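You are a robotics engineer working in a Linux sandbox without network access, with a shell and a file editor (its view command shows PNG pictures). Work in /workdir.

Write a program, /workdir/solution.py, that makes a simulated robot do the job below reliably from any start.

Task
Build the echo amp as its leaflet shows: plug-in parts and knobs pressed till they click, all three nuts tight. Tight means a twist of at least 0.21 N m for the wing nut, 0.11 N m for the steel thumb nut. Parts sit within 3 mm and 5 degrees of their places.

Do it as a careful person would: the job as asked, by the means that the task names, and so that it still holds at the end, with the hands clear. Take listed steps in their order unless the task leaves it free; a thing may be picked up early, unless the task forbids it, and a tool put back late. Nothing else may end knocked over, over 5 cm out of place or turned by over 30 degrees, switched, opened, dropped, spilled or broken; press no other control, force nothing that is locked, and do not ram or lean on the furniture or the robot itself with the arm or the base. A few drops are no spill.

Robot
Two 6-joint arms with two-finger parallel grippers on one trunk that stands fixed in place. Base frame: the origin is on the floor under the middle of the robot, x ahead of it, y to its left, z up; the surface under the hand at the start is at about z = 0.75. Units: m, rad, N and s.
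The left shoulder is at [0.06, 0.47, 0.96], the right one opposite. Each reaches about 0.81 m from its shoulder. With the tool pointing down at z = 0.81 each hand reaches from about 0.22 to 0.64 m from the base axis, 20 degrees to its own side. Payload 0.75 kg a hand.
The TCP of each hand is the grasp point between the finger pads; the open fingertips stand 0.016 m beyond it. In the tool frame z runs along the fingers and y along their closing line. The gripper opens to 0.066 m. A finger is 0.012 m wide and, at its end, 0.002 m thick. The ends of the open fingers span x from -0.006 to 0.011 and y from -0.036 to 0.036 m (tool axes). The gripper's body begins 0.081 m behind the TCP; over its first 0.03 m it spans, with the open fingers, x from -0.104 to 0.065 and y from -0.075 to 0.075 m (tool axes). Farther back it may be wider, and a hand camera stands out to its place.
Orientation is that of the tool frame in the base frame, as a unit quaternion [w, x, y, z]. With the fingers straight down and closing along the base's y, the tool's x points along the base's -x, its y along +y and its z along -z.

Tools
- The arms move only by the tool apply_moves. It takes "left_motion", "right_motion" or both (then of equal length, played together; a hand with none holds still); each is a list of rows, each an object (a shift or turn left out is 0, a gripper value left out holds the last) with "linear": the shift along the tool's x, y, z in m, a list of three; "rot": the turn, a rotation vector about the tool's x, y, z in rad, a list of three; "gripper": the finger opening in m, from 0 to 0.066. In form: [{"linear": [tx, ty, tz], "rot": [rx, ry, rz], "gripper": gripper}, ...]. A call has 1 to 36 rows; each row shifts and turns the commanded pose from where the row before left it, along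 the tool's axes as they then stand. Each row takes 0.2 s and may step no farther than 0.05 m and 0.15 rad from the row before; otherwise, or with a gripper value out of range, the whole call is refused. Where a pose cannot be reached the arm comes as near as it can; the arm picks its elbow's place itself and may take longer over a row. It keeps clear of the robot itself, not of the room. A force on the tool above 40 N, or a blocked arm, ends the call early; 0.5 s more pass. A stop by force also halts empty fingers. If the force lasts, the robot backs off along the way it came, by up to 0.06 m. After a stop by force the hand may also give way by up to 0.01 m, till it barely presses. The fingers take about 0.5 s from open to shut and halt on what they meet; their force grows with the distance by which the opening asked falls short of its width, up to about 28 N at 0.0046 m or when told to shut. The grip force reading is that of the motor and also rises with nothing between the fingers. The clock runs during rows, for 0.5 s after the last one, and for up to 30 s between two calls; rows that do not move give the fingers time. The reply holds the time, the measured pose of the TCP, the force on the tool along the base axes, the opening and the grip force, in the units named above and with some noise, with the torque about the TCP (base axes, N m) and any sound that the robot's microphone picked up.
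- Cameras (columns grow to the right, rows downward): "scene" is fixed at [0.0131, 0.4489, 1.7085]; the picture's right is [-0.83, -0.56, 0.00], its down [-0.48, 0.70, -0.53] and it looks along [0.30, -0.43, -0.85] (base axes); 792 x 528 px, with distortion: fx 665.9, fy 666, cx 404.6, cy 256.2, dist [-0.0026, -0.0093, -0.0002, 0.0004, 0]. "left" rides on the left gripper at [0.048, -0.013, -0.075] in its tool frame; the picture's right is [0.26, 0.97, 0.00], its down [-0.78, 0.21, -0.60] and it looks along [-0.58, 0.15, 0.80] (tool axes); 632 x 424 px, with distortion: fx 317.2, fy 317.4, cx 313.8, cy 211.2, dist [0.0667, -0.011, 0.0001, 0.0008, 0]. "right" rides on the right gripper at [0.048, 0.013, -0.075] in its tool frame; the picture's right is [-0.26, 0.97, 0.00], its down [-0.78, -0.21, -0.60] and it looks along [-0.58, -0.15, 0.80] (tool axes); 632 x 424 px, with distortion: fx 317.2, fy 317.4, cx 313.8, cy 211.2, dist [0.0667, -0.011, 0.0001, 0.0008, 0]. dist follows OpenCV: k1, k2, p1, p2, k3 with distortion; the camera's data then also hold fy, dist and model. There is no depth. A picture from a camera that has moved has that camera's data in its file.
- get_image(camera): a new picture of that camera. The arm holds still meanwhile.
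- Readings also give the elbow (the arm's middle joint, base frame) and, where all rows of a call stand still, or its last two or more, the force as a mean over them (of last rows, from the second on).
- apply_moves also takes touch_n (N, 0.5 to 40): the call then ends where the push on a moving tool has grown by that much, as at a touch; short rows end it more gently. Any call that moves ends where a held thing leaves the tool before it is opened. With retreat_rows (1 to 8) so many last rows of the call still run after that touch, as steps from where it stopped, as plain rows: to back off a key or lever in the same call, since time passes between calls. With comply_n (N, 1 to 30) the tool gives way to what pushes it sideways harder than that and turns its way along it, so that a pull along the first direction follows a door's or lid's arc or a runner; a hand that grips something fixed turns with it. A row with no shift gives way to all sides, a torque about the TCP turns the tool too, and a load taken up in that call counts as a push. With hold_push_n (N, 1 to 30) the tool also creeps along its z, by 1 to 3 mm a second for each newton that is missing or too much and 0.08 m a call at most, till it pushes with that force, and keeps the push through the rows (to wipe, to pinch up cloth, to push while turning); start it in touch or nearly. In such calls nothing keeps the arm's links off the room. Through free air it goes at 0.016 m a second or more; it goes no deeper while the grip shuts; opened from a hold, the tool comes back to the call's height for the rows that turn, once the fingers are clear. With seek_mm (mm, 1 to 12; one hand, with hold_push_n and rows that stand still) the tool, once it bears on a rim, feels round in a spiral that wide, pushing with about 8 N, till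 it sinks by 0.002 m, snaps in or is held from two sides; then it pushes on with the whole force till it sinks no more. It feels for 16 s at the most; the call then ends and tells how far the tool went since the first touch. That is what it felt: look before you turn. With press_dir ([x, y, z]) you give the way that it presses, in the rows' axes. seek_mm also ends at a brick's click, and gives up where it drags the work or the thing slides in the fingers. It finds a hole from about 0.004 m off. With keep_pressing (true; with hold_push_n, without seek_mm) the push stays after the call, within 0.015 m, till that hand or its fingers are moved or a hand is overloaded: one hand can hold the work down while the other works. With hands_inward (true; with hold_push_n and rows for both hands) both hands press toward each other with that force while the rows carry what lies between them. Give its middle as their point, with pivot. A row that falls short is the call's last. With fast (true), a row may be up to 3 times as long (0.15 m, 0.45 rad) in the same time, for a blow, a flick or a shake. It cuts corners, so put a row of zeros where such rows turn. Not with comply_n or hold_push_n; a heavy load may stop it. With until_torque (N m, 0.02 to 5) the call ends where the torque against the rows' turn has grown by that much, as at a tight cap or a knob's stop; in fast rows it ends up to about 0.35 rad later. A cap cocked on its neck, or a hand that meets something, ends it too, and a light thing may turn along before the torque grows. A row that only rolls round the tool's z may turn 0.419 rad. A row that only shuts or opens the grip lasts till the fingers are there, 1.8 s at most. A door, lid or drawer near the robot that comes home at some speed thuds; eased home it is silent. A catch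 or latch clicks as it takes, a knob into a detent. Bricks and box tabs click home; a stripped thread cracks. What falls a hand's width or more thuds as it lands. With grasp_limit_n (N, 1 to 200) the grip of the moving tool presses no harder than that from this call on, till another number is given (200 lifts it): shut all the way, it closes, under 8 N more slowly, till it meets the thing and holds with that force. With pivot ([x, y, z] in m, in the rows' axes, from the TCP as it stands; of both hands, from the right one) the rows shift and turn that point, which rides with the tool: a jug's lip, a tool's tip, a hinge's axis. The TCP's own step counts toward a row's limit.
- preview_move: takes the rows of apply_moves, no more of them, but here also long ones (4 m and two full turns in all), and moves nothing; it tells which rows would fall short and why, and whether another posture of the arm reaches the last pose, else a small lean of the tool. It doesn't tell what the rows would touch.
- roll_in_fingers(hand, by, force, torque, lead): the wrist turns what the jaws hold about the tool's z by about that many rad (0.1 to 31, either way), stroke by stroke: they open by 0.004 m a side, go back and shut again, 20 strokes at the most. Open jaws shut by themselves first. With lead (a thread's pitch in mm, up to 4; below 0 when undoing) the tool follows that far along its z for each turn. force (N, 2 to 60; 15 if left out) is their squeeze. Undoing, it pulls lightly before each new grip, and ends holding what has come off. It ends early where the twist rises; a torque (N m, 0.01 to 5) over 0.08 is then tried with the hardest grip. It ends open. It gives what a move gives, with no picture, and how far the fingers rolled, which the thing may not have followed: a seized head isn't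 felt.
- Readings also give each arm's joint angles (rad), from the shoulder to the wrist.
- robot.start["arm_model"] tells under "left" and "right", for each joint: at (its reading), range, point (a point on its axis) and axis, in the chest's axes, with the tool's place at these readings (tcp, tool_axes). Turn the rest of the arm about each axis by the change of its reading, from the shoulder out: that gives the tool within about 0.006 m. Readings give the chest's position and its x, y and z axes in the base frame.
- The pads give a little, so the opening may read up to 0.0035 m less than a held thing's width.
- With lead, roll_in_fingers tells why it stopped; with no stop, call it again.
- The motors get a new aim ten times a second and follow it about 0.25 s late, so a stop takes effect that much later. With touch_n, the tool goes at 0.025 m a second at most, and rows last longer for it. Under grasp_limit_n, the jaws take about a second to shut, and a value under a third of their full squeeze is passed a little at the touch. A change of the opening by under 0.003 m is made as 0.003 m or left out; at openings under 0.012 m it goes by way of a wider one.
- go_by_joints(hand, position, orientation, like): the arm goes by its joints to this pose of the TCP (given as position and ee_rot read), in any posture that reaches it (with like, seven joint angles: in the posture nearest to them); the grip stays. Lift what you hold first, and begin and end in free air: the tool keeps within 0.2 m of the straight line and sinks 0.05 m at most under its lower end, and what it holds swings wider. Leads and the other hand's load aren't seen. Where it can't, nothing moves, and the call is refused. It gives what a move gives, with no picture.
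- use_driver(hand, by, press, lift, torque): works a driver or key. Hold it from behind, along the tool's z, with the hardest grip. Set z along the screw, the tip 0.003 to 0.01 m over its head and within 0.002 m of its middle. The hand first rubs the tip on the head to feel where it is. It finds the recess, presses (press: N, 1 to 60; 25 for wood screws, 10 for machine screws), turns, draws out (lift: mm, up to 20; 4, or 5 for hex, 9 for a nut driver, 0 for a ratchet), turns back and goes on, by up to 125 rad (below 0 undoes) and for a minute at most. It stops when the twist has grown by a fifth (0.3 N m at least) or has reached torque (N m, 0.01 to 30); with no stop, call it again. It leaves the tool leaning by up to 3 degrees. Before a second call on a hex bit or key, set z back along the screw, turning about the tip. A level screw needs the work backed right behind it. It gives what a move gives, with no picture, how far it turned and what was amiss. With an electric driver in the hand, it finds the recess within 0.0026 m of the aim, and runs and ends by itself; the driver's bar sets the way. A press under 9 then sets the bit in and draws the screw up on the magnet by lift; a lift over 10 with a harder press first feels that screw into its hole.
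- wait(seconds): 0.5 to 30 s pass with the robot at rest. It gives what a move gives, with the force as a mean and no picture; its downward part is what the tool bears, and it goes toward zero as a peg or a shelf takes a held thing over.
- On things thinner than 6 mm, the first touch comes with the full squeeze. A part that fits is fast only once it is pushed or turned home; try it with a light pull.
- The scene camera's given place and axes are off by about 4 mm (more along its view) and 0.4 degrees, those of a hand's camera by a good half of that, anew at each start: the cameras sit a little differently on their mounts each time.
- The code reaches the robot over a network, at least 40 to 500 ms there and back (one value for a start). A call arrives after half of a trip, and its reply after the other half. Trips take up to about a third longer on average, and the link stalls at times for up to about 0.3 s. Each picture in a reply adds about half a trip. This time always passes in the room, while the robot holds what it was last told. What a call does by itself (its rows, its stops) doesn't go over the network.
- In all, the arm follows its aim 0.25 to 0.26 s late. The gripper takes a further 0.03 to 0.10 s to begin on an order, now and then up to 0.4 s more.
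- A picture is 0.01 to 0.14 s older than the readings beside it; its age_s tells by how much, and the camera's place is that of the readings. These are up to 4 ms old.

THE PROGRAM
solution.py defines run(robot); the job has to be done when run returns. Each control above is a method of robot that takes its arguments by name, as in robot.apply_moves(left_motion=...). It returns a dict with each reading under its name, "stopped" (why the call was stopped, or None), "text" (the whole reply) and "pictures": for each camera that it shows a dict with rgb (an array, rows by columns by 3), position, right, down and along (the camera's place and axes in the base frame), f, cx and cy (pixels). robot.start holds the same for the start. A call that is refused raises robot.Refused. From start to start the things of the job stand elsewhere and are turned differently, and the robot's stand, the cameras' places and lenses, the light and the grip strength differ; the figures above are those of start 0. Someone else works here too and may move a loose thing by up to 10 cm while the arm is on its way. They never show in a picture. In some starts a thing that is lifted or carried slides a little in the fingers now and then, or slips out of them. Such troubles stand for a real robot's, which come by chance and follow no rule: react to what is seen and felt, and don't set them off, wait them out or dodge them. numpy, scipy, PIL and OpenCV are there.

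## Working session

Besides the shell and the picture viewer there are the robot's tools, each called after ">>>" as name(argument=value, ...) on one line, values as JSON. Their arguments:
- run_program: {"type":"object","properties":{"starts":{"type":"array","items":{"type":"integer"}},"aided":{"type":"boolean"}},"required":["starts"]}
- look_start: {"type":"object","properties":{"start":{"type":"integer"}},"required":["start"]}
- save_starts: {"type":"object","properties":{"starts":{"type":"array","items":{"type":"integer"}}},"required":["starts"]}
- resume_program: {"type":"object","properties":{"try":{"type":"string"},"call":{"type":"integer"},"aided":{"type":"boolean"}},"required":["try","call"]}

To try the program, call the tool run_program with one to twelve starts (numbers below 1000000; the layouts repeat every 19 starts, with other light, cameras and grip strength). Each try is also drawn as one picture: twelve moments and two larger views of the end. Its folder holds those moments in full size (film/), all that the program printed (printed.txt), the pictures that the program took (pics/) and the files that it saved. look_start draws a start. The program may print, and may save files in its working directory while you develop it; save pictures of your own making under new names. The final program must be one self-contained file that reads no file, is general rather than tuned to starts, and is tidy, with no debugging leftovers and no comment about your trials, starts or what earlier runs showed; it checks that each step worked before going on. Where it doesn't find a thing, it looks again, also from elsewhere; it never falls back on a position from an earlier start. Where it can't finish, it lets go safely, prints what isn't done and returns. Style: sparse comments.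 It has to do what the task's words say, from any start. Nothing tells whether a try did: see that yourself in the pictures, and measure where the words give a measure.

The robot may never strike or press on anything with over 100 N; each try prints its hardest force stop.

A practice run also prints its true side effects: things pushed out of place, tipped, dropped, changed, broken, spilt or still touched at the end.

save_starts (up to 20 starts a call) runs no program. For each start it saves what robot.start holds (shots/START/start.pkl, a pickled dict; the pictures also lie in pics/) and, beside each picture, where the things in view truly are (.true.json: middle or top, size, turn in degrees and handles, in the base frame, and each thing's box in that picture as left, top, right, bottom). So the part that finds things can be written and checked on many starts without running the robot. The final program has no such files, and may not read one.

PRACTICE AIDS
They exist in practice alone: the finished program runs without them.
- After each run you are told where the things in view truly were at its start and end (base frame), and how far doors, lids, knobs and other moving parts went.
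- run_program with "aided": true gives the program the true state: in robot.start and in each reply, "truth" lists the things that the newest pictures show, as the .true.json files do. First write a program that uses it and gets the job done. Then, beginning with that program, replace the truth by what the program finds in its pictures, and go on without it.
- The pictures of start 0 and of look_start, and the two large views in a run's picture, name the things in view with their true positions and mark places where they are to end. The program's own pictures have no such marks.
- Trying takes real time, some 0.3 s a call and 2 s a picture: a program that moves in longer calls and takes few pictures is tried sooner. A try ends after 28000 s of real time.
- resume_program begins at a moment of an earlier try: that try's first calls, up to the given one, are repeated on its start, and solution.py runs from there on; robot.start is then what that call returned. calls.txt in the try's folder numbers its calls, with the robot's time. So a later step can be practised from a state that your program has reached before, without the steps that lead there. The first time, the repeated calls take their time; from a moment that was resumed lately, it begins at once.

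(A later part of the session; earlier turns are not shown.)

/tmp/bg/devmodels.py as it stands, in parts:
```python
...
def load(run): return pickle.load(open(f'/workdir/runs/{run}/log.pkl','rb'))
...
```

View /tmp/b.png

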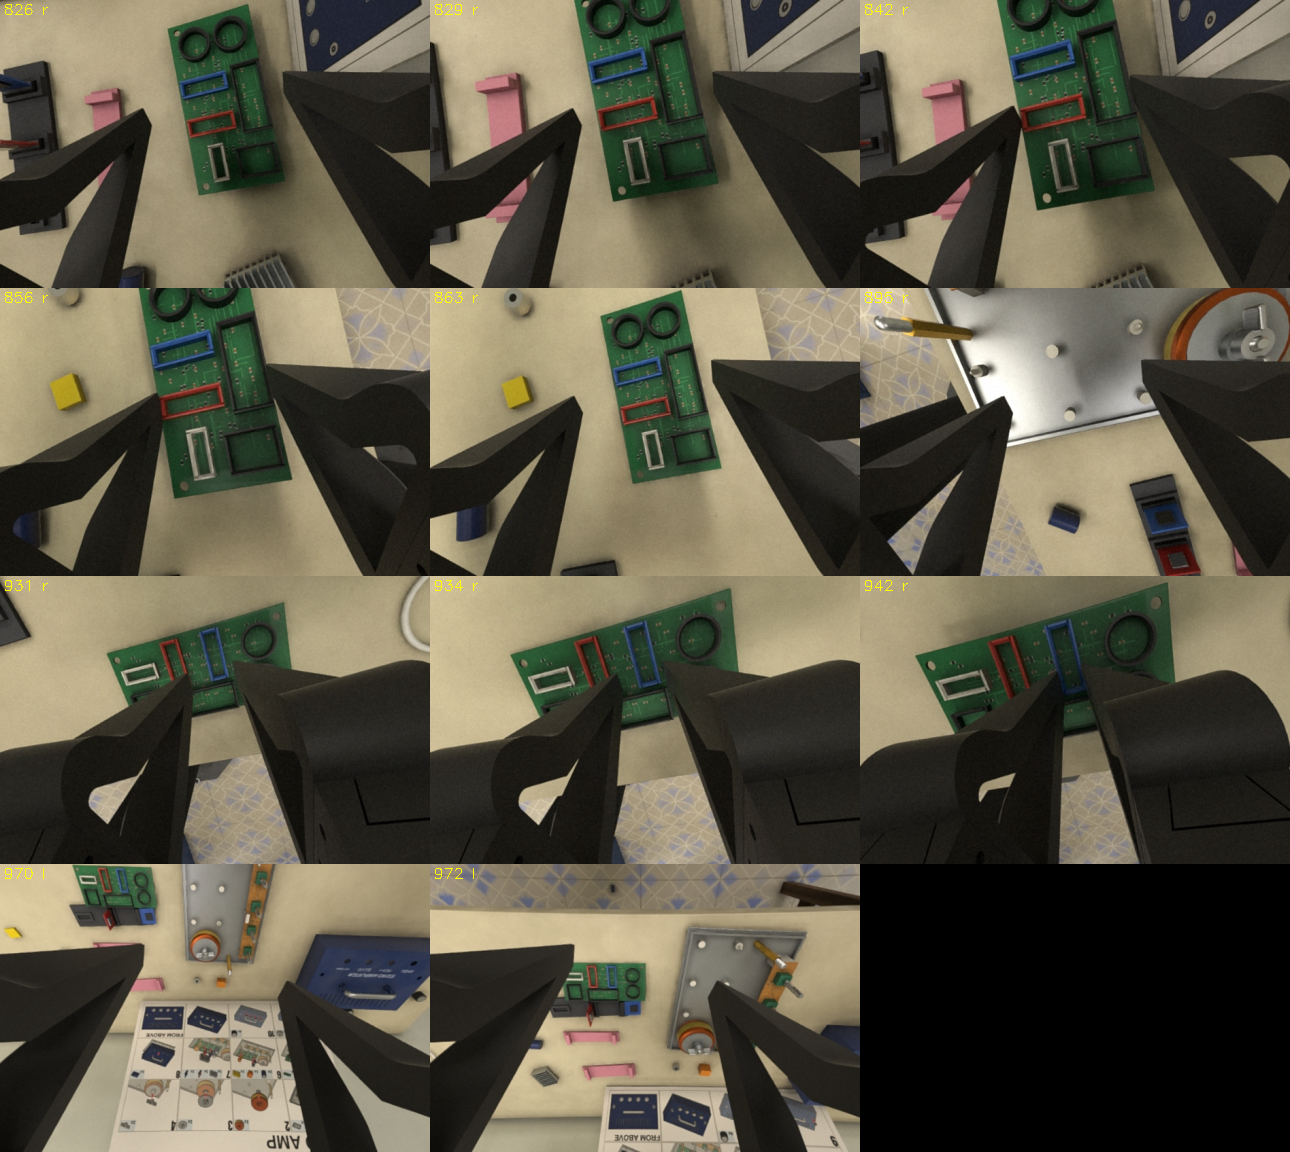

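View /tmp/c.png

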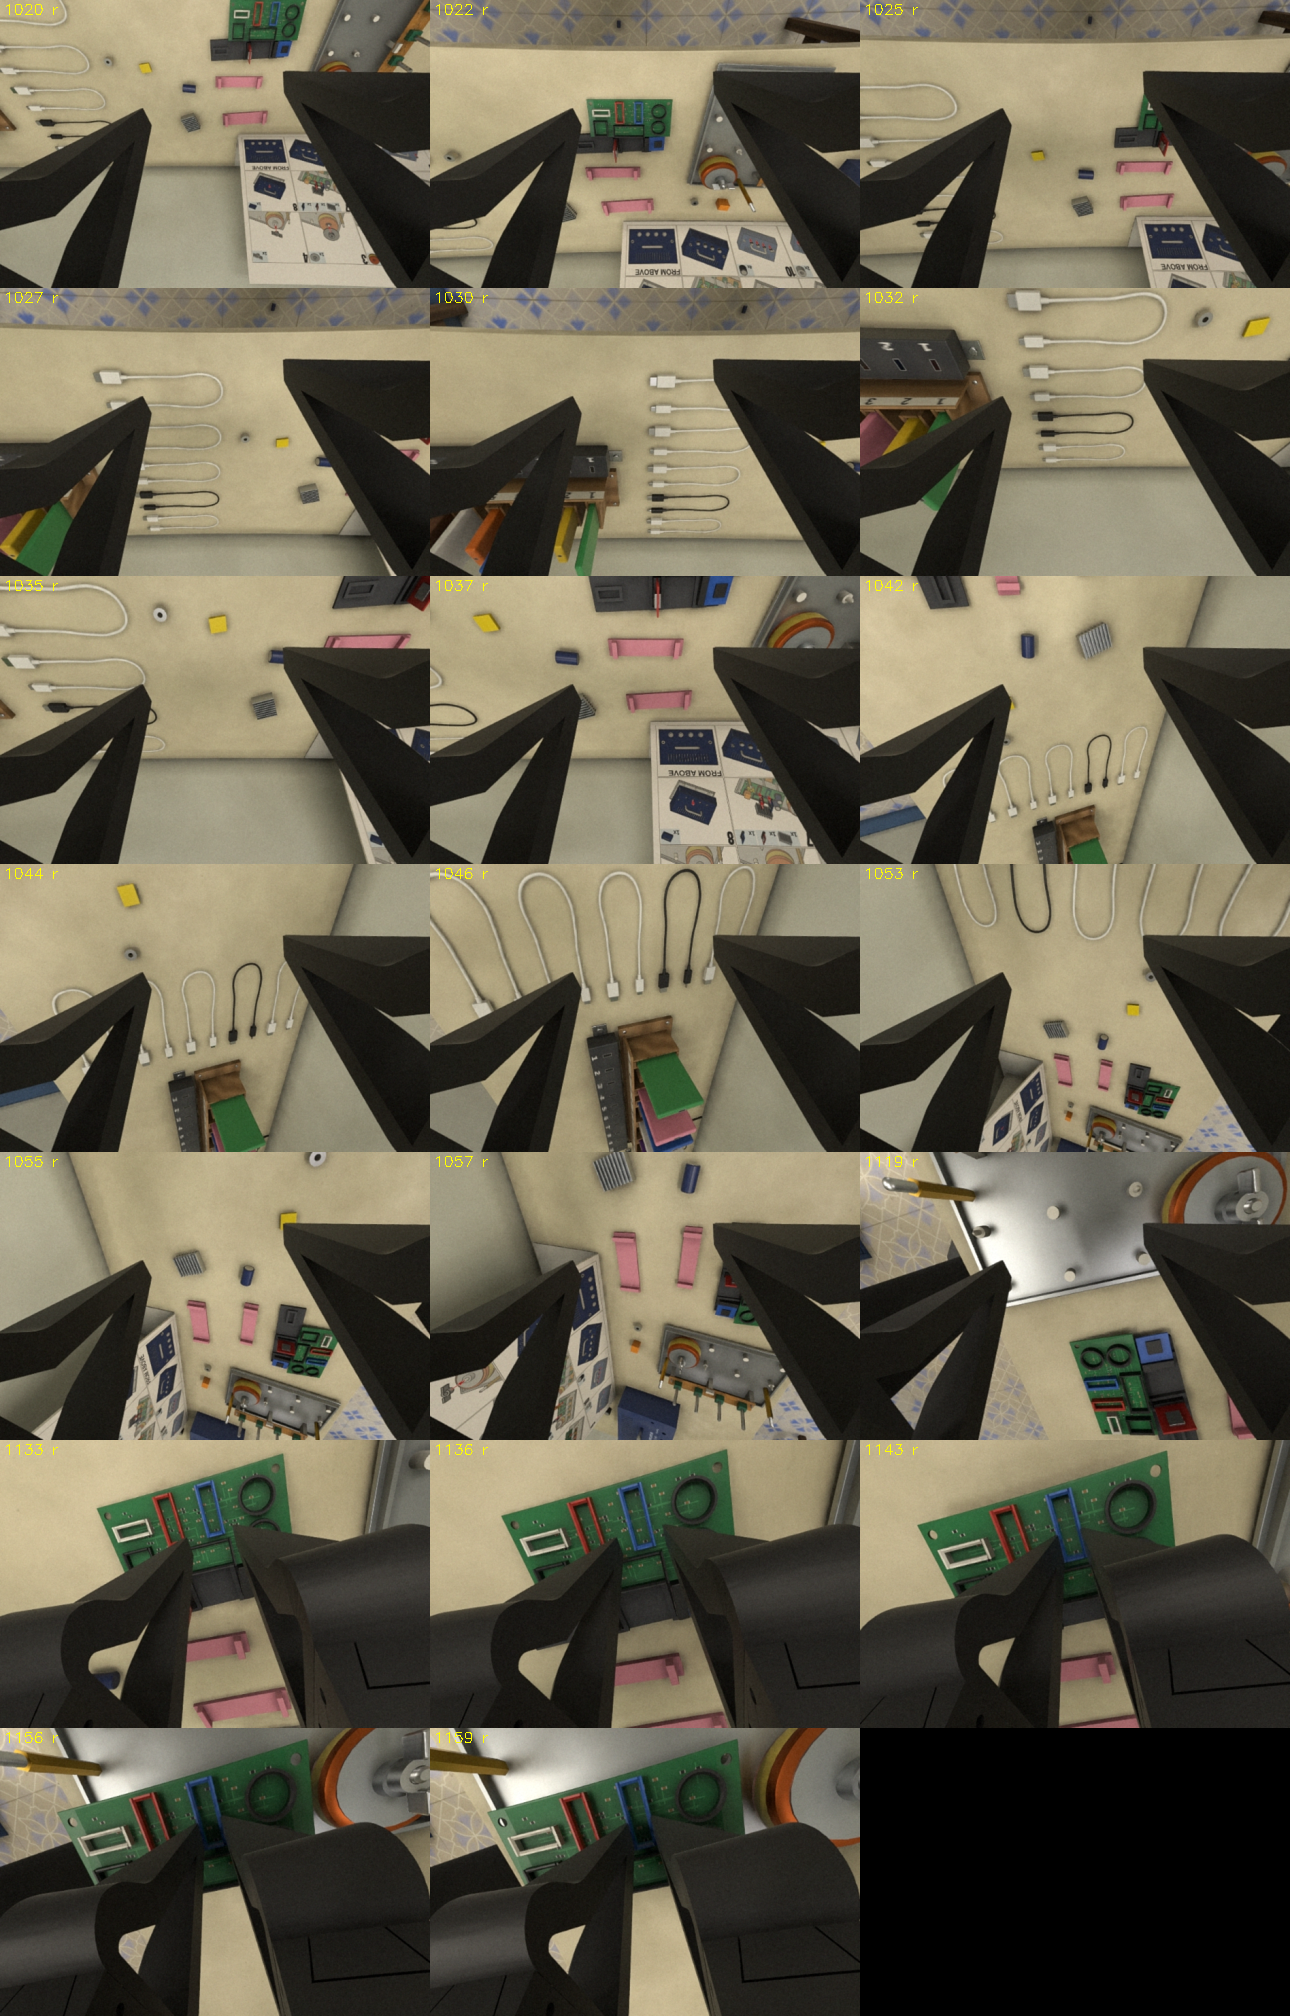

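```bash
cd /workdir/dev; head -c 5000 ../runs/078_start317/log.txt; python3 - <<'E'
import json,glob
d='/workdir/runs/077_start317'
ts=[float(l.split()[1]) for l in open(d+'/calls.txt') if 'get_image' in l]
fs=sorted([f for f in glob.glob(d+'/pics/*.json') if not f.split('/')[-1].startswith('000')],key=lambda f:int(f.split('/')[-1].split('_')[0]))
for f,t in zip(fs,ts):
    j=json.load(open(f))
    if j['position'][2]<0.98: print(int(t),f.split('/')[-1][:-5].split('_')[1][0],*[int(1000*v) for v in j['position']],end=' | ')
    else: print(int(t),end=' ')
E
```

```text
|hood 1.54* 0.46 0.27|main 1.38* 0.18 0.18|tone 1.24* 0.20|ring 1.40* 0.19 0.18|heat 1.58* 0.96 0.80|clam 1.47* 0.69 0.68|blue 1.14* 0.59 0.42|red  1.15* 0.31 0.30|rela 1.37* 0.56 0.25|capa 1.39* 1.29* 0.76 0.70|fuse 1.35*|knob 1.62* 1.54* 1.52* 1.49* 0.78 0.58|wing 1.37* 0.98 0.90|thum 1.33* 1.28* 0.66 0.64
SAVED s1_0 call 60 t 124.1
   berth [-70. -40.   0.] 25.4 ['tone board']
PLAN tone board right grip 0 13.5 tilt 0 at [ 434. -164.  750.] stop (array([ 430., -210.,  750.]), 0) 3.7
   tight tone board [-0.3 -0.1  0.7]
  v0 r|tone  0.87/188 1.4 0.3
  v1 r|tone  0.89/191 0.2 0.1
  v2 r|tone  0.96/495 0.9 0.3
  v3 l|chass 0.78/201 1.3 0.5
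   haul left [-71. -40.   0.] [-0.2  0.   0.2] 7.8
  v4 l|chass 0.78/201 1.1 0.9
   haul left [-34. -19.   0.] [-0.3  0.  -2.4] 7.8
  v5 l|chass 0.78/202 0.7 0.3
   haul left [-3. -2.  1.] [-0.2  0.1 -2.1] 7.8
  v6 l|chass 0.93/419 0.3 0.1
   berth [0. 0. 0.] 22.0 ['relay']
PLAN relay right grip 0 15.0 tilt 0 at [ 293. -166.  750.] stop (array([ 370., -280.,  750.]), 0) 3.6
  v7 r|relay 0.82/70 0.4 1.3
  v8 r|relay 0.73/62 0.1 0.5
  v9 r|relay 0.80/79 2.2 0.4
SAVED s2_0 call 139 t 250.6
===== 2 ring transformer
PLAN ring transformer left grip 0 56 tilt 0 at [306. 286. 750.] stop (array([310.,  60., 750.]), 0) 4.4
  v10 l|ring  0.96/110 2.0 0.5
  v11 l|ring  0.86/98 0.1 0.0
  v12 l|ring  0.89/95 2.1 0.2
PLAN ring transformer right grip 1 56 tilt 8 at [311.  59. 750.] stop None 0.6
  v13 r|ring  0.86/81 1.3 0.3
  v14 r|chass 0.89/207 0.5 0.1|ring  0.98/83 4.7 1.8
   slid 3.3 54.7
  v15 r|chass 0.84/253 0.2 0.1|ring  0.98/78 0.3 0.1
   slid 3.5 54.6
   enter 0 0 [ 0.37 46.68] [ 0.54 42.46] [0. 0. 0.] [1.  1.2 1.7]
   press 3 [ 8.   8.4 10.6] -0.5 
   seat [0.31 0.34]
  v16 r|chass 0.87/410 0.3 0.1|ring  0.95/75 0.3 0.0
   left True [0.28 0.04]
SAVED s3_0 call 190 t 334.7
===== 3 clamp disc
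PLAN knob left grip 1 19 tilt 8 at [620. 268. 750.] stop (array([400., 340., 750.]), 0) 3.9
  v17 l|knob 0.96/108 1.5 0.2
  v18 l|knob 0.98/110 0.1 0.1
  v19 l|knob 0.95/114 1.2 0.0
PLAN wing nut left grip 0 13.0 tilt 0 at [294. 129. 750.] stop (array([340., 250., 750.]), 0) 3.3
  v20 l|wing  0.88/105 0.2 1.3
  v21 l|wing  0.82/100 0.0 0.3
  v22 l|wing  0.90/114 1.4 1.3
PLAN knob left grip 0 19 tilt 0 at [344. 183. 750.] stop (array([420.,  40., 750.]), 0) 4.1
  v23 l|knob 0.98/112 1.8 0.1
  v24 l|knob 0.97/111 0.1 0.0
  v25 l|knob 0.97/120 0.8 0.1
PLAN wing nut left grip 0 13.0 tilt 0 at [341. 249. 750.] stop (array([440., 370., 750.]), 0) 5.5
  v26 l|wing  0.92/111 1.3 1.5
  v27 l|wing  0.90/113 0.1 0.4
  v28 l|wing  0.91/118 0.4 0.5
PLAN hood left grip 0 9 tilt 0 at [476. 176. 750.] stop (array([430., 190., 750.]), 0) 4.0
  v29 l|hood 0.91/81 2.5 0.8
  v30 l|hood 0.91/82 0.1 0.0
  v31 l|hood 0.98/139 2.3 0.3
PLAN clamp disc left grip 7 16 tilt 32 at [631. 170. 750.] stop (array([290.,  40., 750.]), 0) 6.9
  v32 l|clamp 0.96/93 8.6 0.3
   slid 8.2 14.6

FAIL Failed('the clamp disc is not in the fingers as it was') check_grip:2042 < lift:2250 < fetch:2261 < insert:2330 < fill:2555 < work:2589
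SAVED f1 call 321 t 541.6
Setback: the clamp disc is not in the fingers as it was.
  v33 l|clamp 0.92/110 0.1 0.2
SAVED s3_1 call 395 t 662.1
===== 3 clamp disc
PLAN clamp disc left grip 0 16 tilt 0 at [580. 251. 750.] stop (array([310.,  80., 750.]), 0) 4.1
  v34 l|clamp 0.96/106 1.2 0.6
  v35 l|clamp 0.95/104 0.3 0.1
  v36 l|clamp 1.00/127 4.7 0.4
PLAN clamp disc right grip 1 16 tilt 8 at [305.  81. 750.] stop None 0.8
  v37 r|clamp 0.96/96 1.4 0.7
  v38 r|chass 0.91/224 0.5 0.0|clamp 0.96/96 0.4 0.2
  v39 r|chass 0.93/222 0.2 0.0|clamp 0.93/93 0.2 0.1
   enter 0 2 [ 0.33 22.31] [ 0.24 15.3 ] [0. 0. 0.] [0.7 1.9 3.4]
   press 3 [ 7.7  7.  10.4] -0.6 
   seat [ 0.27 -0.72]
  v40 r|chass 0.86/343 0.5 0.1|clamp 0.95/112 0.6 0.1
   left True [ 0.56 -0.02]
SAVED s4_1 call 453 t 781.9
===== 4 wing nut
PLAN wing nut left grip 0 13.0 tilt 0 at [440. 370. 750.] stop (array([300.,  40., 750.]), 0) 6.8
  v41 l|wing  0.87/109 1.1 1.1
  v42 l|wing  0.91/107 0.3 0.4
  v43 l|wing  0.84/109 1.7 1.3
PLAN wing nut right grip 0 13.0 tilt 0 at [298.  41. 750.] stop None 0.2
  v44 r|wing  0.80/99 0.6 1.8
  v45 r|chass 0.94/397 0.5 0.1|wing  0.87/99 0.1 0.8
  v46 r|chass 0.91/367 0.1 0.0|wing  0.82/84 0.1 0.2
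   enter 0 1 [ 0.62 14.04] [0.07 6.82] [0. 0. 0.] [0.2 0.8 5.9]
  v47 r|chass 0.95/208 0.1 0.2|wing  0.85/94 0.4 0.9
  v48 r|chass 0.92/539 0.7 0.1|wing  0.83/85 0.3 0.0
   stroke 0 [0.1 5. ] 0.1 [ 3.  2.  2.  2. -2. -5.  1.] 0.0 T z804.0 y4
  v49 r|chass 0.92/554 0.3 0.2|wing  0.81/84 0.2 0.6
   stroke 1 [0.1 4.4] 0.1 [-4. -2. -3.  1. -8. -5. -0.] 0.0 T z803.0 y-174
  v50 r|chass 0.92/581 0.3 0.1|wing  0.80/82 0.2 1.3
   stroke 2 [0.1 3.9] 0.07 [ 2. -3.  1. -2.  5. -5.  3.] 0.0 T z803.0 y8
  v51 r|chass 0.91/575 1.1 0.7|wing  0.78/82 0.2 3.8
   stroke 3 [0.2 3.4] 0.07 [ 4.  3.  2.  0.  0.  3. 10.] 0.0 T z802.0 y-171
  v52 r|chass 0.90/575 0.8 0.4|wing  0.73/76 0.2 0.9
   stroke 4 [0.1 3. ] 0.082 [-2.  4.  2. -3. -14 7 10 12 15 18 20 23 28 30 32 39 42 44 51 54 57 59 62 64 67 70 74 77 79 86 89 91 135 r 490 -199 895 | 138 r 487 -202 861 | 147 r 484 -202 863 | 158 r 365 -199 870 | 166 r 367 -197 882 | 181 l 453 -13 918 | 184 l 451 -9 875 | 198 l 452 -10 864 | 211 l 395 -44 861 | 220 l 388 -49 861 | 224 l 388 -49 892 | 253 l 650 292 889 | 256 l 650 292 860 | 270 l 650 292 865 | 279 l 502 408 875 | 285 l 502 408 884 | 290 l 465 222 961 | 293 l 468 226 931 | 301 l 469 225 936 | 308 l 458 235 944 | 314 l 463 229 954 | 322 l 264 97 887 | 325 l 266 95 860 | 333 l 265 96 865 | 339 l 306 150 870 | 345 l 308 147 882 | 351 l 385 -48 904 | 354 l 386 -47 875 | 360 l 387 -47 861 | 374 l 388 2 860 | 387 l 386 48 859 | 397 l 383 72 859 | 400 l 384 72 891 | 412 l 301 336 891 | 415 l 301 336 863 | 425 l 299 337 869 | 438 l 404 -4 924 | 441 l 403 -6 903 | 453 l 405 -5 890 | 472 r 366 -197 890 | 474 r 367 -198 863 | 483 r 367 -198 868 | 490 r 492 -86 870 | 497 r 495 -87 881 | 506 r 251 -143 894 | 509 r 253 -142 865 | 517 r 252 -142 870 | 523 r 440 -442 875 | 530 r 445 -440 885 | 546 548 551 553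 556 559 562 564 569 571 573 580 583 585 594 597 600 603 606 608 611 613 618 620 622 629 632 634 675 678 682 685 687 690 692 696 701 704 706 713 716 718 725 728 730 733 736 738 741 744 748 751 753 760 762 765 796 l 356 223 889 | 799 l 357 221 864 | 804 l 356 222 870 | 809 l 305 188 875 | 815 l 305 187 886 | 828 831 834 836 839 842 844 847 852 854 856 863 865 868 876 879 882 885 888 890 893 896 902 905 907 914 917 919 956 l 474 263 970 | 959 l 475 266 941 | 965 l 477 265 950 | 988 l 395 -130 953 | 1023 l 476 263 964 | 1037 1039 1042 1045 1047 1050 1053 1055 1060 1062 1064 1071 1074 1076 1083 1086 1089 1091 1094 1097 1099 1102 1107 1109 1111 1118 1121 1123 
```

```bash
cd /workdir/dev; grep -v "# DEV$" src/p8_world.py
```

```text
# ---------------------------------------------------------------- the table and its things

LYING = np.diag(np.r_[1, 1, 0.3, 0.6 * DEG, 0.6 * DEG, 3 * DEG] ** 2)
PROPPED = spread((1, 1, 3), (2, 2, 3))
ASKEW = spread(3, 5)
UNCALIBRATED = spread((15, 15, 12), (4, 4, 6))
ROUGH = spread((6, 6, 1.5), (0.5, 0.5, 8))
SLIPPED = spread((3, 3, 3), (5, 5, 3))
NUDGED = spread((4, 4, 0.3), (0.5, 0.5, 6))
JOLTED = spread((0.7, 0.7, 0), (0, 0, 0.25))
SHOVED = spread((4, 4, 0), (0, 0, 2))
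SET_DOWN = spread((1.5, 1.5, 0.3), (0.4, 0.4, 3))
HAULED = spread((3, 3, 1), (0.1, 0.1, 2))
SEATED = spread((0.6, 0.6, 0.2), (0.25, 0.25, 1))
THREADED = spread((0.3, 0.3, 0.5), (0.3, 0.3, 1))
REGRASP = 3.0
LARGE_MARKS, SMALL_MARKS = (HOOD, MAIN, CHASSIS), (TONE, NUT, KNOB)
IN_HAND = spread((1.5, 0.6, 1.0), (1, 2, 1.5))
FINGERS = {side: finger_shape(side, 0) for side in (-1, 1)}
FINGER_COVERS = {side: finger_shape(side, 1.0) for side in (-1, 1)}


class Thing(Frame):
    def __init__(self, kalman, kind, T, cov):
        super().__init__(kalman, None, T, cov)
        self.kind, self.shape, self.name, self.mounted = kind, kind.shape, kind.name, kind is CHASSIS
        self.top_known, self.two_way = kind.badge is None, kind.lies or tilt_of(T) > 1
        self.regrasps, self.askew, self.fit = 0, False, None

    @property
    def middle(self):
        return apply(self.T, self.shape.middle)

    @property
    def perched(self):
        return not self.parent and self.kind.perch > 2 and self.place[Z] > TABLE_Z + 2 and tilt_of(self.T) < 0.3


class Site:
    """Where a part belongs: on which other site, how high above its seat it enters, and which points must line up."""

    def __init__(self, kind, under, place, entry=0.0, keys=((0, 0, 0),), play=0.6, clicks=False, torque=0.0):
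        self.kind, self.under, self.local, self.entry = kind, under, pose(place), entry
        self.keys, self.play, self.clicks, self.torque = np.array(keys, float), play, clicks, torque
        self.part, self.arm, self.done = None, None, False

    @property
    def base(self):
        return self.under.part

    @property
    def T(self):
        return (self.base or self.under).T @ self.local

    def miss(self, thing):
        """How far the thing's key points are off sideways, and how high above the seat."""
        off = apply(inverse(self.T) @ thing.T, self.keys) - self.keys
        return norm(off[:, :2]).max(), off[:, Z].mean()

    def adopt(self, part, height, cov):
        """From now on the part rides on the amp, so high above its seat."""
        self.part, part.mounted = part, True
        part.reset(self.base, self.local @ pose((0, 0, height), about(Z, yaw_of(inverse(self.T) @ part.T))), cov)

    def disown(self):
        """Counts the part as loose again."""
        self.part.attach(None)
        self.part.mounted, self.part = False, None


def leaflet(chassis):
    """The sites in the order of the leaflet's steps."""
    def socket(kind, x, y, *_, **options):
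        return Site(kind, main, (x, y, 1.6), 4.7, clicks=True, **options)

    root = Site(CHASSIS, None, (0, 0, 0))
    root.part = chassis
    tone = Site(TONE, root, (0, -46, 30), 8.5, [(-71, 6, 0), (71, 6, 0)], 0.8)
    main = Site(MAIN, root, (34, 30, 17.1), 8.5, [(-53, -22, 0), (53, -22, 0)], 0.8)
    return [Site(RING, root, (*POST, 7), 46), Site(DISC, root, (*POST, 33), 20),
            Site(WING, root, (*POST, 41.7), 11.3, torque=0.21), tone, main,
            socket(FUSE, *SOCKETS["fuse"]), socket(RELAY, *SOCKETS["relay"]), *(socket(CAP, *at) for at in CAP_SOCKETS),
            socket(SINK, *SOCKETS["sink"], keys=[(-20, 0, 0), (20, 0, 0)]),
            socket(BLUE_MODULE, *SOCKETS["blue"]), socket(RED_MODULE, *SOCKETS["red"]),
            Site(HOOD, root, (0, 0, 7), 15.4, [(*at, 0) for at in STUDS], 0.9),
            *(Site(NUT, root, (*at, 61), 11, torque=0.11) for at in STUDS),
            *(Site(KNOB, tone, (x, 0, 33), 11, clicks=True) for x, _ in SHAFTS)]


class World:
    """The table with its things, as far as the cameras have shown them."""

    def __init__(self, robot):
        self.robot, self.kalman, self.things = robot, Filter(), []
        self.arms = [Arm(robot, self.kalman, name) for name in HANDS]
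        self.ground, self.searched = np.full(Room.SIZE, TABLE_Z, np.float32), PLAN[..., X] < 660
        self.sites, self.origins, self.lost, self.counts, self.in_vain, self.amp_seen = [], {}, {}, 0, 0, False

    @property
    def chassis(self):
        return self.things[0]

    def other(self, arm):
        return self.arms[arm is self.arms[0]]

    def add(self, kind, T, cov):
        self.things.append(Thing(self.kalman, kind, T, cov))
        return self.things[-1]

    def forget(self, thing):
        """Strikes a loose thing off, so that it is looked for anew."""
        self.things.remove(thing)
        self.lost[thing.kind] = thing.place

    def lose(self, thing, how):
        if not thing.mounted:
            self.forget(thing)
        raise Failed(f"the {thing.name} {how}")

    def all_of(self, kind):
        return [thing for thing in self.things if thing.kind is kind]

    def loose(self):
        return [thing for thing in self.things if not thing.mounted and not thing.parent]

    def on_amp(self, thing):
        points = apply(inverse(self.chassis.T) @ thing.T, thing.shape.points)
        return (np.abs(points[:, :2]) < CHASSIS.shape.high[:2] - 5).all(1).any()

    def bodies(self, without=()):
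        return [(thing.shape, thing.T) for thing in self.things if thing not in without]

    def room(self, without=()):
        return Room(self.ground, [(t.shape, t.T) for t in self.things if t not in without and t.parent not in self.arms])

    def view(self, arm, picture=None):
        picture = picture or arm.picture()
        tool = inverse(arm.camera.local)
        own = [(FINGER_COVERS[side], tool @ pose((0, side * arm.gap / 2, 0))) for side in (-1, 1)]
        return View(picture, arm.camera.T, own, arm.gain)

    def fit(self, view, H, shape, T, others, doubt=0):
        cov = self.kalman.doubt(H) + doubt
        J = view.jacobian(apply(T, shape.middle)[None], T[:3, 3])[0]
        reach = min(3 * np.sqrt(np.linalg.eigvalsh(J @ cov @ J.T).max()), 45)
        return view.track(shape, T, cov, others, reach if reach > 4 else 0)

    def accept(self, view, arm, H, T, fit, floor):
        soften = np.linalg.inv(np.eye(6) + fit.info @ floor)
        self.kalman.update(H, soften @ fit.info, soften @ (fit.info @ twist_between(T, fit.T) + fit.pull))
        view.camera = arm.camera.T

    def measure(self, view, arm, thing, doubt=None, least=0.55):
        """Fits a known thing to the picture and, if it matches, learns from that. With doubt, it may have shifted."""
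        if not view.shows(thing.middle, thing.shape.radius):
            return False
        T, others = thing.T, [(t.shape, t.T) for t in self.things if t is not thing]
        if thing.kind in (BLUE_MODULE, RED_MODULE) and thing.perched:
            others.append((RACK, T))
        H = thing.against(arm.camera)
        mover = self.chassis if doubt is SHOVED else thing
        fit = self.fit(view, H, thing.shape, T, others)
        if doubt is not None and fit.share < 0.9:
            A = lever(mover.place, thing.place)
            fits = [self.fit(view, H, thing.shape, T, others, A @ doubt @ A.T)]
            fits += [view.track(thing.shape, T, self.kalman.doubt(H) + doubt, others, start=raised(T, -sag))
                     for sag in (0, 4, 8, 12) if thing is arm.held]
            if thing.kind is WING:
                fits += [view.track(thing.shape, swivelled(T, thing.shape, turn * DEG), self.kalman.doubt(H) + doubt, others)
                         for turn in range(-84, 85, 14) if turn]
            elif thing is arm.held and arm.hold.fine >= MAKESHIFT:
                fits += [self.fit(view, H, thing.shape, swivelled(T, thing.shape, turn * DEG), others, doubt)
                         for turn in (-28, -14, 14, 28)]
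            wider = max(fits, key=lambda fit: fit.share * min(fit.count, 30))
            if wider.share > max(fit.share + 0.08, 0.55) and wider.count > 60 * (doubt is SHOVED):
                fit = wider
        thing.fit = fit
        if fit.share < (0.4 if thing is arm.held else least) or fit.count < 15:
            return False
        step = twist_between(T, fit.T)
        surprise = (step @ fit.info @ step - 2 * np.trace(fit.info @ self.kalman.doubt(H))) / fit.count - 0.7
        if doubt is not None and surprise > 0:
            mover.loosen(doubt * min(surprise / 25, 1))
        size, ray = thing.shape.radius, thing.middle - view.camera[:3, 3]
        floor = spread(0.12, 0.15 / size / DEG)
        floor[:3, :3] += np.outer(ray, ray) * ((0.5 if thing is arm.held else 0.2) / size) ** 2
        self.accept(view, arm, H, T, fit, floor)
        return True

    def measure_fingers(self, arm, picture=None):
        view = self.view(arm, picture)
        view.own = []
        for side in (-1, 1):
            T = arm.T @ pose((0, side * arm.gap / 2, 0))
            H = arm.against(arm.camera, T[:3, 3])
            fit = self.fit(view, H, FINGERS[side], T, [])
            if fit.share > 0.6:
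                self.accept(view, arm, H, T, fit, spread(0.3, 0.3))

    def bearings(self, view, arm, but=None):
        """Measures parts of the amp, which may have slid as a whole. Tells whether one was seen."""
        seen = False
        for kind in LARGE_MARKS + SMALL_MARKS:
            for mark in self.all_of(kind):
                if mark.mounted and mark is not but:
                    seen |= self.measure(view, arm, mark, SHOVED if kind in LARGE_MARKS and not seen else None)
        return seen

    def look(self, arm, thing, doubt=None, at_amp=False):
        """Measures a thing in a new picture, and the amp too if asked. Tells whether the thing was seen."""
        view = self.view(arm)
        self.amp_seen = at_amp and self.bearings(view, arm, thing)
        return self.measure(view, arm, thing, doubt)

    def recall(self, shot):
        """The view of an earlier picture, from where its camera is now believed to have been."""
        arm, reply, picture = shot
        arm.take_in(reply)
        arm.moved_to(camera_pose(picture) @ inverse(arm.mount))
        return self.view(arm, picture)

    def scans(self, shots, without=()):
        return [Scan(self.recall(shot), self.bodies(without)) for shot in shots]

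    def sightings(self, shots):
        """Guesses at the chassis in single pictures of an arm whose errors are still unknown, the best first."""
        found = []
        for shot in shots:
            scan = Scan(self.recall(shot), [])
            found += [(merit, T, shot) for merit, T in find([scan], CHASSIS, CHASSIS.usual, PLAN[..., X] < 640, 2, UNCALIBRATED)[:1]]
            if found and found[-1][0] > 1.25:
                break
        return sorted((guess for guess in found if guess[0] > 0.75), key=lambda guess: -guess[0])

    def anchor(self, shots):
        """Finds the chassis, and by it the arms' largest errors."""
        found = [self.sightings([shot for shot in shots if shot[0] is arm]) for arm in self.arms]
        pairs = [(a, b) for a, b in itertools.product(*found) if norm(twist_between(a[1], b[1]) * (1, 1, 1, 0, 0, 250)) < 120]
        if not pairs:
            raise Failed("the chassis is not in sight")
        pair = max(pairs, key=lambda pair: pair[0][0] + pair[1][0])
        chassis = self.add(CHASSIS, CHASSIS.resting(pair[0][1]), spread((60, 60, 1), (0.1, 0.1, 20)))
        for _, T, shot in pair:
            view, arm = self.recall(shot), shot[0]
            H = chassis.against(arm.camera)
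            fit = view.track(chassis.shape, chassis.T, self.kalman.doubt(H), start=T)
            self.accept(view, arm, H, chassis.T, fit, spread(1, 0.5))
        self.study(shots, chassis)

    def study(self, shots, thing):
        """Measures a thing in all these pictures, the surest ones first."""
        for least in (0.8, 0.7, 0.55):
            shots = [shot for shot in shots if not self.measure(self.recall(shot), shot[0], thing, least=least)]

    def candidates(self, shots, scans, kind):
        """Guesses at things of a kind, as merit, pose and doubt. Near where one was lost, it may have fallen anyhow."""
        cov, tips = (PROPPED if kind is TONE else LYING) + ROUGH, kind in self.lost and kind.shape.radius > 25
        count = KIT[kind] - len(self.all_of(kind))
        found, guesses = find(scans, kind, kind.usual, self.searched, count + 2, cov), []
        if kind in self.lost:
            near, loose = norm(PLAN - self.lost[kind][:2]) < 160 + 80 * self.in_vain, self.loose()
            over_amp = [Scan(self.recall(shot), [(t.shape, t.T) for t in loose], self.bodies(loose)) for shot in shots]
            for rest in kind.rests:
                found += find(scans, kind, kind.poses([rest]), near & self.searched, count + 1, cov)
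                if tips:
                    guesses += [(merit - 0.08, T, ASKEW) for merit, T in find_askew(over_amp, kind, rest, near, ASKEW)]
        for merit, T in found:
            rest = kind.resting(T)
            tipped = tips and norm(apply(T - rest, kind.shape.points)).max() > 6
            guesses.append((merit, T, ASKEW) if tipped else (merit, rest, cov - ROUGH * (0, 0, 1, 1, 1, 0)))
        return guesses

    def discover(self, shots, scans, kind, guesses):
        """Adds the missing things of a kind, from the guesses that are good enough."""
        count, grey = KIT[kind] - len(self.all_of(kind)), np.ptp(kind.shape.colour[:3]) < 20
        least = np.clip(1.07 - 0.07 * self.in_vain, 0.8, 1.0 if grey else 0.85)
        for merit, T, cov in sorted(guesses, key=first, reverse=True):
            middle = apply(T, kind.shape.middle)
            if count and merit > least and all(norm(middle - thing.middle) > 12 for thing in self.things):
                count -= 1
                thing = self.add(kind, T, cov)
                thing.askew = cov is ASKEW
                self.study([shots[k] for k in best_scans(self.scans(shots, self.things) if thing.askew else scans, kind.shape, T, 3)]
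                           if kind.shape.radius < 50 else shots, thing)
                for scan in scans:
                    scan.leave_out([(thing.shape, thing.T)])

    def chart(self, scans, earlier):
        """Maps what stands on the table besides the kit. Earlier tours tell about the cells that show badly now."""
        self.counts = tally(scans) + 0.3 * earlier
        heights = relief(*self.counts, self.bodies())
        self.searched = (heights >= TABLE_Z) & (heights <= TABLE_Z + CLUTTER) & (PLAN[..., X] > TABLE_EDGE - 10)
        cells = [np.clip((Room.CORNER[k] + np.arange(Room.SIZE[k]) - PLAN[0, 0, k]) / PACE + 0.5, 0, PLAN.shape[k] - 1)
                 for k in (X, Y)]
        self.ground = heights[np.ix_(*(axis.astype(int) for axis in cells))]
        for thing in self.things:
            if thing.perched:
                Room.stamp(self.ground, apply(thing.T, thing.shape.footprint(-6 if thing.kind is MAIN else 4)))

    def confirm(self, shots, scans, thing, least=0.6):
        """Tells whether the best pictures show the thing where it is believed to be."""
        seen = [self.measure(self.recall(shots[k]), shots[k][0], thing, SHOVED if thing.mounted else SET_DOWN, least)
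                for k in best_scans(scans, thing.shape, thing.T, 4)]
        return 2 * sum(seen) >= len(seen)

    def track_down(self, shots, scans, mark):
        """Finds the amp again by one of its parts, after it has been shoved."""
        chassis, before = self.chassis, self.chassis.T
        for _, T in find(scans, mark.kind, mark.kind.usual, norm(PLAN - mark.middle[:2]) < 200, 3, PROPPED + ROUGH):
            T = T if T[:3, X] @ before[:3, X] > 0 else swivelled(T, mark.shape)
            chassis.reset(None, CHASSIS.resting(T @ inverse(mark.T) @ chassis.T), HAULED)
            self.study(shots, mark)
            if self.confirm(shots, scans, mark):
                return
        chassis.reset(None, before, HAULED)

    def review(self, shots):
        """Makes sure of the amp, and forgets the loose things that are no longer where they were."""
        for shot in shots:
            self.bearings(self.recall(shot), shot[0])
        loose, scans = self.loose(), self.scans(shots, self.things)
        mark = next(mark for kind in LARGE_MARKS for mark in self.all_of(kind) if mark.mounted)
        if not self.confirm(shots, scans, mark):
            if len(loose) == len(self.things) - 1:
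                return self.things.clear()
            self.track_down(shots, scans, mark)
        scans = self.scans(shots, loose)
        for thing in loose:
            if not self.confirm(shots, scans, thing):
                self.forget(thing)

    def search_sites(self, shots):
        """Looks whether lost parts stand at the sites that they were brought to."""
        for site in self.sites:
            if site.arm and not site.part and site.kind in self.missing():
                thing = self.add(site.kind, raised(site.T, 3 * (site.torque > 0)), spread((1, 1, 3), (1, 1, 10)))
                if self.confirm(shots, self.scans(shots, self.things), thing, 0.7) and site.miss(thing)[0] < 3:
                    site.adopt(thing, site.miss(thing)[1], SEATED)
                    site.done = not (site.clicks or site.torque) and site.miss(thing)[1] < 2
                else:
                    self.things.remove(thing)

    def search_decks(self, shots):
        """Looks for small parts that have fallen onto the amp."""
        for deck in [thing for thing in self.things if thing.mounted and thing.kind in LARGE_MARKS]:
            lost = [kind for kind in self.missing() if kind in self.lost and kind.shape.radius < 30]
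            scans = [DeckScan(self.recall(shot), self.bodies(), deck) for shot in shots if lost]
            for kind in lost:
                found = [find(scans, kind, raised(kind.poses([rest]), scans[0].level), True, 2, LYING + ROUGH)
                         for rest in kind.rests]
                guesses = [(merit + 0.2, scans[0].resting(kind, T), LYING) for merit, T in sum(found, [])]
                self.discover(shots, scans, kind, guesses)

    def take_stock(self, shots):
        """Finds the kit in the pictures of a tour, the large parts first, as they teach the arms' errors."""
        for arm in self.arms:
            arm.gain = usual_gain(np.vstack([self.recall(shot).table_colours() for shot in shots if shot[0] is arm]))
        if self.things:
            self.review(shots)
        if not self.things:
            self.anchor(shots)
            self.counts = 0
        for kind in self.missing():
            if kind.shape.radius > 50:
                scans = self.scans(shots)
                self.discover(shots, scans, kind, self.candidates(shots, scans, kind))
        scans, earlier = self.scans(shots), self.counts
        self.chart(scans, earlier)
        for _ in range(2):
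            for kind in self.missing():
                self.discover(shots, scans, kind, self.candidates(shots, scans, kind))
            self.chart(scans, earlier)
        self.search_sites(shots)
        self.search_decks(shots)
        self.in_vain = self.in_vain + 1 if self.missing() else 0

    def missing(self):
        return [kind for kind, count in KIT.items() if len(self.all_of(kind)) < count]
```

```bash
cd /workdir; grep -h "PLAN main" runs/0[5-7]*/log.txt | awk '{print $5,$6,$7,$15,$16}' | awk '{print $1,$2,$3}' | sort | uniq -c; for f in runs/0[4-7]*/log.txt; do awk -v f=$f '/^PLAN/{p=$0} /^FAIL/{print substr(f,6,13), substr($0,6,70), "|", substr(p,6,62)}' $f; done | grep -i "left the t" 
```

```text
     18 grip 0 56.0
      5 grip 117 56.0
     42 grip 13 56.0
      1 grip 14 56.0
      7 grip 15 56.0
      3 grip 26 37.5
      2 grip 26 54.0
      3 grip 27 37.5
      1 grip 27 54.0
      1 grip 28 54.0
      2 grip 29 37.5
      1 grip 31 54.0
      1 grip 32 54.0
      1 grip 35 54.0
      8 grip 39 54.0
      1 grip 4 56.0
      1 grip 40 37.5
      1 grip 40 54.0
      1 grip 44 54.0
      2 grip 46 37.5
      2 grip 49 54.0
      1 grip 52 11.5
      2 grip 52 56.0
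     23 grip 53 11.5
     12 grip 55 11.5
      3 grip 57 11.5
      1 grip 66 11.5
      1 grip 68 11.5
      2 grip 70 11.5
     15 grip 78 56.0
      1 grip 80 56.0
052_start13/l Stopped('stopped in row 1 (right hand): the held thing left the tool;  | main board right grip 13 56.0 tilt 0 at [ 506. -317.  761.] st
052_start28/l Stopped('stopped in row 24 (right hand): the held thing left the tool; | tone board right grip 26 13.5 tilt 0 at [ 432. -156.  761.] st
054_start47/l Stopped('stopped in row 6 (left hand): the held thing left the tool; t | ring transformer left grip 0 56 tilt 0 at [336. 191. 750.] sto
054_start56/l Stopped('stopped (left hand): the held thing left the tool; the comman | thumb nut left grip 0 14 tilt 0 at [300. -31. 750.] stop None 
055_start61/l Stopped('stopped in row 5 (left hand): the held thing left the tool; t | clamp disc left grip 0 16 tilt 1 at [305. 285. 750.] stop None
055_start69/l Stopped('stopped in row 9 (right hand): the held thing left the tool;  | tone board right grip 10 13.5 tilt 40 at [ 661. -273.  749.] s
057_start109/ Stopped('stopped in row 6 (left hand): the held thing left the tool; t | ring transformer left grip 0 56 tilt 0 at [397. 257. 750.] sto
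057_start89/l Stopped('stopped in row 32 (left hand): the held thing left the tool;  | hood left grip 0 9 tilt 0 at [475. 176. 750.] stop (array([450
058_start118/ Stopped('stopped in row 4 (left hand): the held thing left the tool; t | ring transformer left grip 0 56 tilt 1 at [346. 182. 751.] sto
058_start124/ Stopped('stopped in row 4 (left hand): the held thing left the tool; t | ring transformer left grip 0 56 tilt 1 at [307.  87. 750.] sto
064_start203/ Stopped('stopped in row 7 (right hand): the held thing left the tool;  | hood right grip 5 9 tilt 24 at [359.  79. 750.] stop None cost
066_start238/ Stopped('stopped in row 6 (left hand): the held thing left the tool; t | clamp disc left grip 3 16 tilt 16 at [586. 310. 750.] stop Non
066_start238/ Stopped('stopped in row 6 (right hand): the held thing left the tool;  | main board right grip 13 56.0 tilt 0 at [ 498. -202.  762.] st
067_start245/ Stopped('stopped in row 4 (left hand): the held thing left the tool; t | hood left grip 0 9 tilt 0 at [372. 339. 750.] stop None 0.0
069_start263/ Stopped('stopped in row 26 (left hand): the held thing left the tool;  | wing nut left grip 134 31.5 tilt 32 at [623. 193. 750.] stop (
072_start272/ stopped in row 12 (right hand): the held thing left the tool; the comm | 
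073_start272/ Stopped('stopped in row 17 (right hand): the held thing left the tool; | 
073_start285/ Stopped('stopped in row 4 (right hand): the held thing left the tool;  | 
073_start285/ Stopped('stopped in row 7 (right hand): the held thing left the tool;  | 
074_start285/ Stopped('stopped in row 11 (left hand): the held thing left the tool;  | 
075_start307/ Stopped('stopped in row 19 (right hand): the held thing left the tool; | fuse right grip 152 25.37996256892433 tilt 32 at [ 675. -233. 
076_start308/ Stopped('stopped in row 4 (right hand): the held thing left the tool;  | main board right grip 53 11.5 tilt 8 at [ 520. -253.  761.] st
078_start318/ Stopped('stopped in row 5 (left hand): the held thing left the tool; t | ring transformer left grip 0 56 tilt 0 at [397. 257. 750.] sto
```

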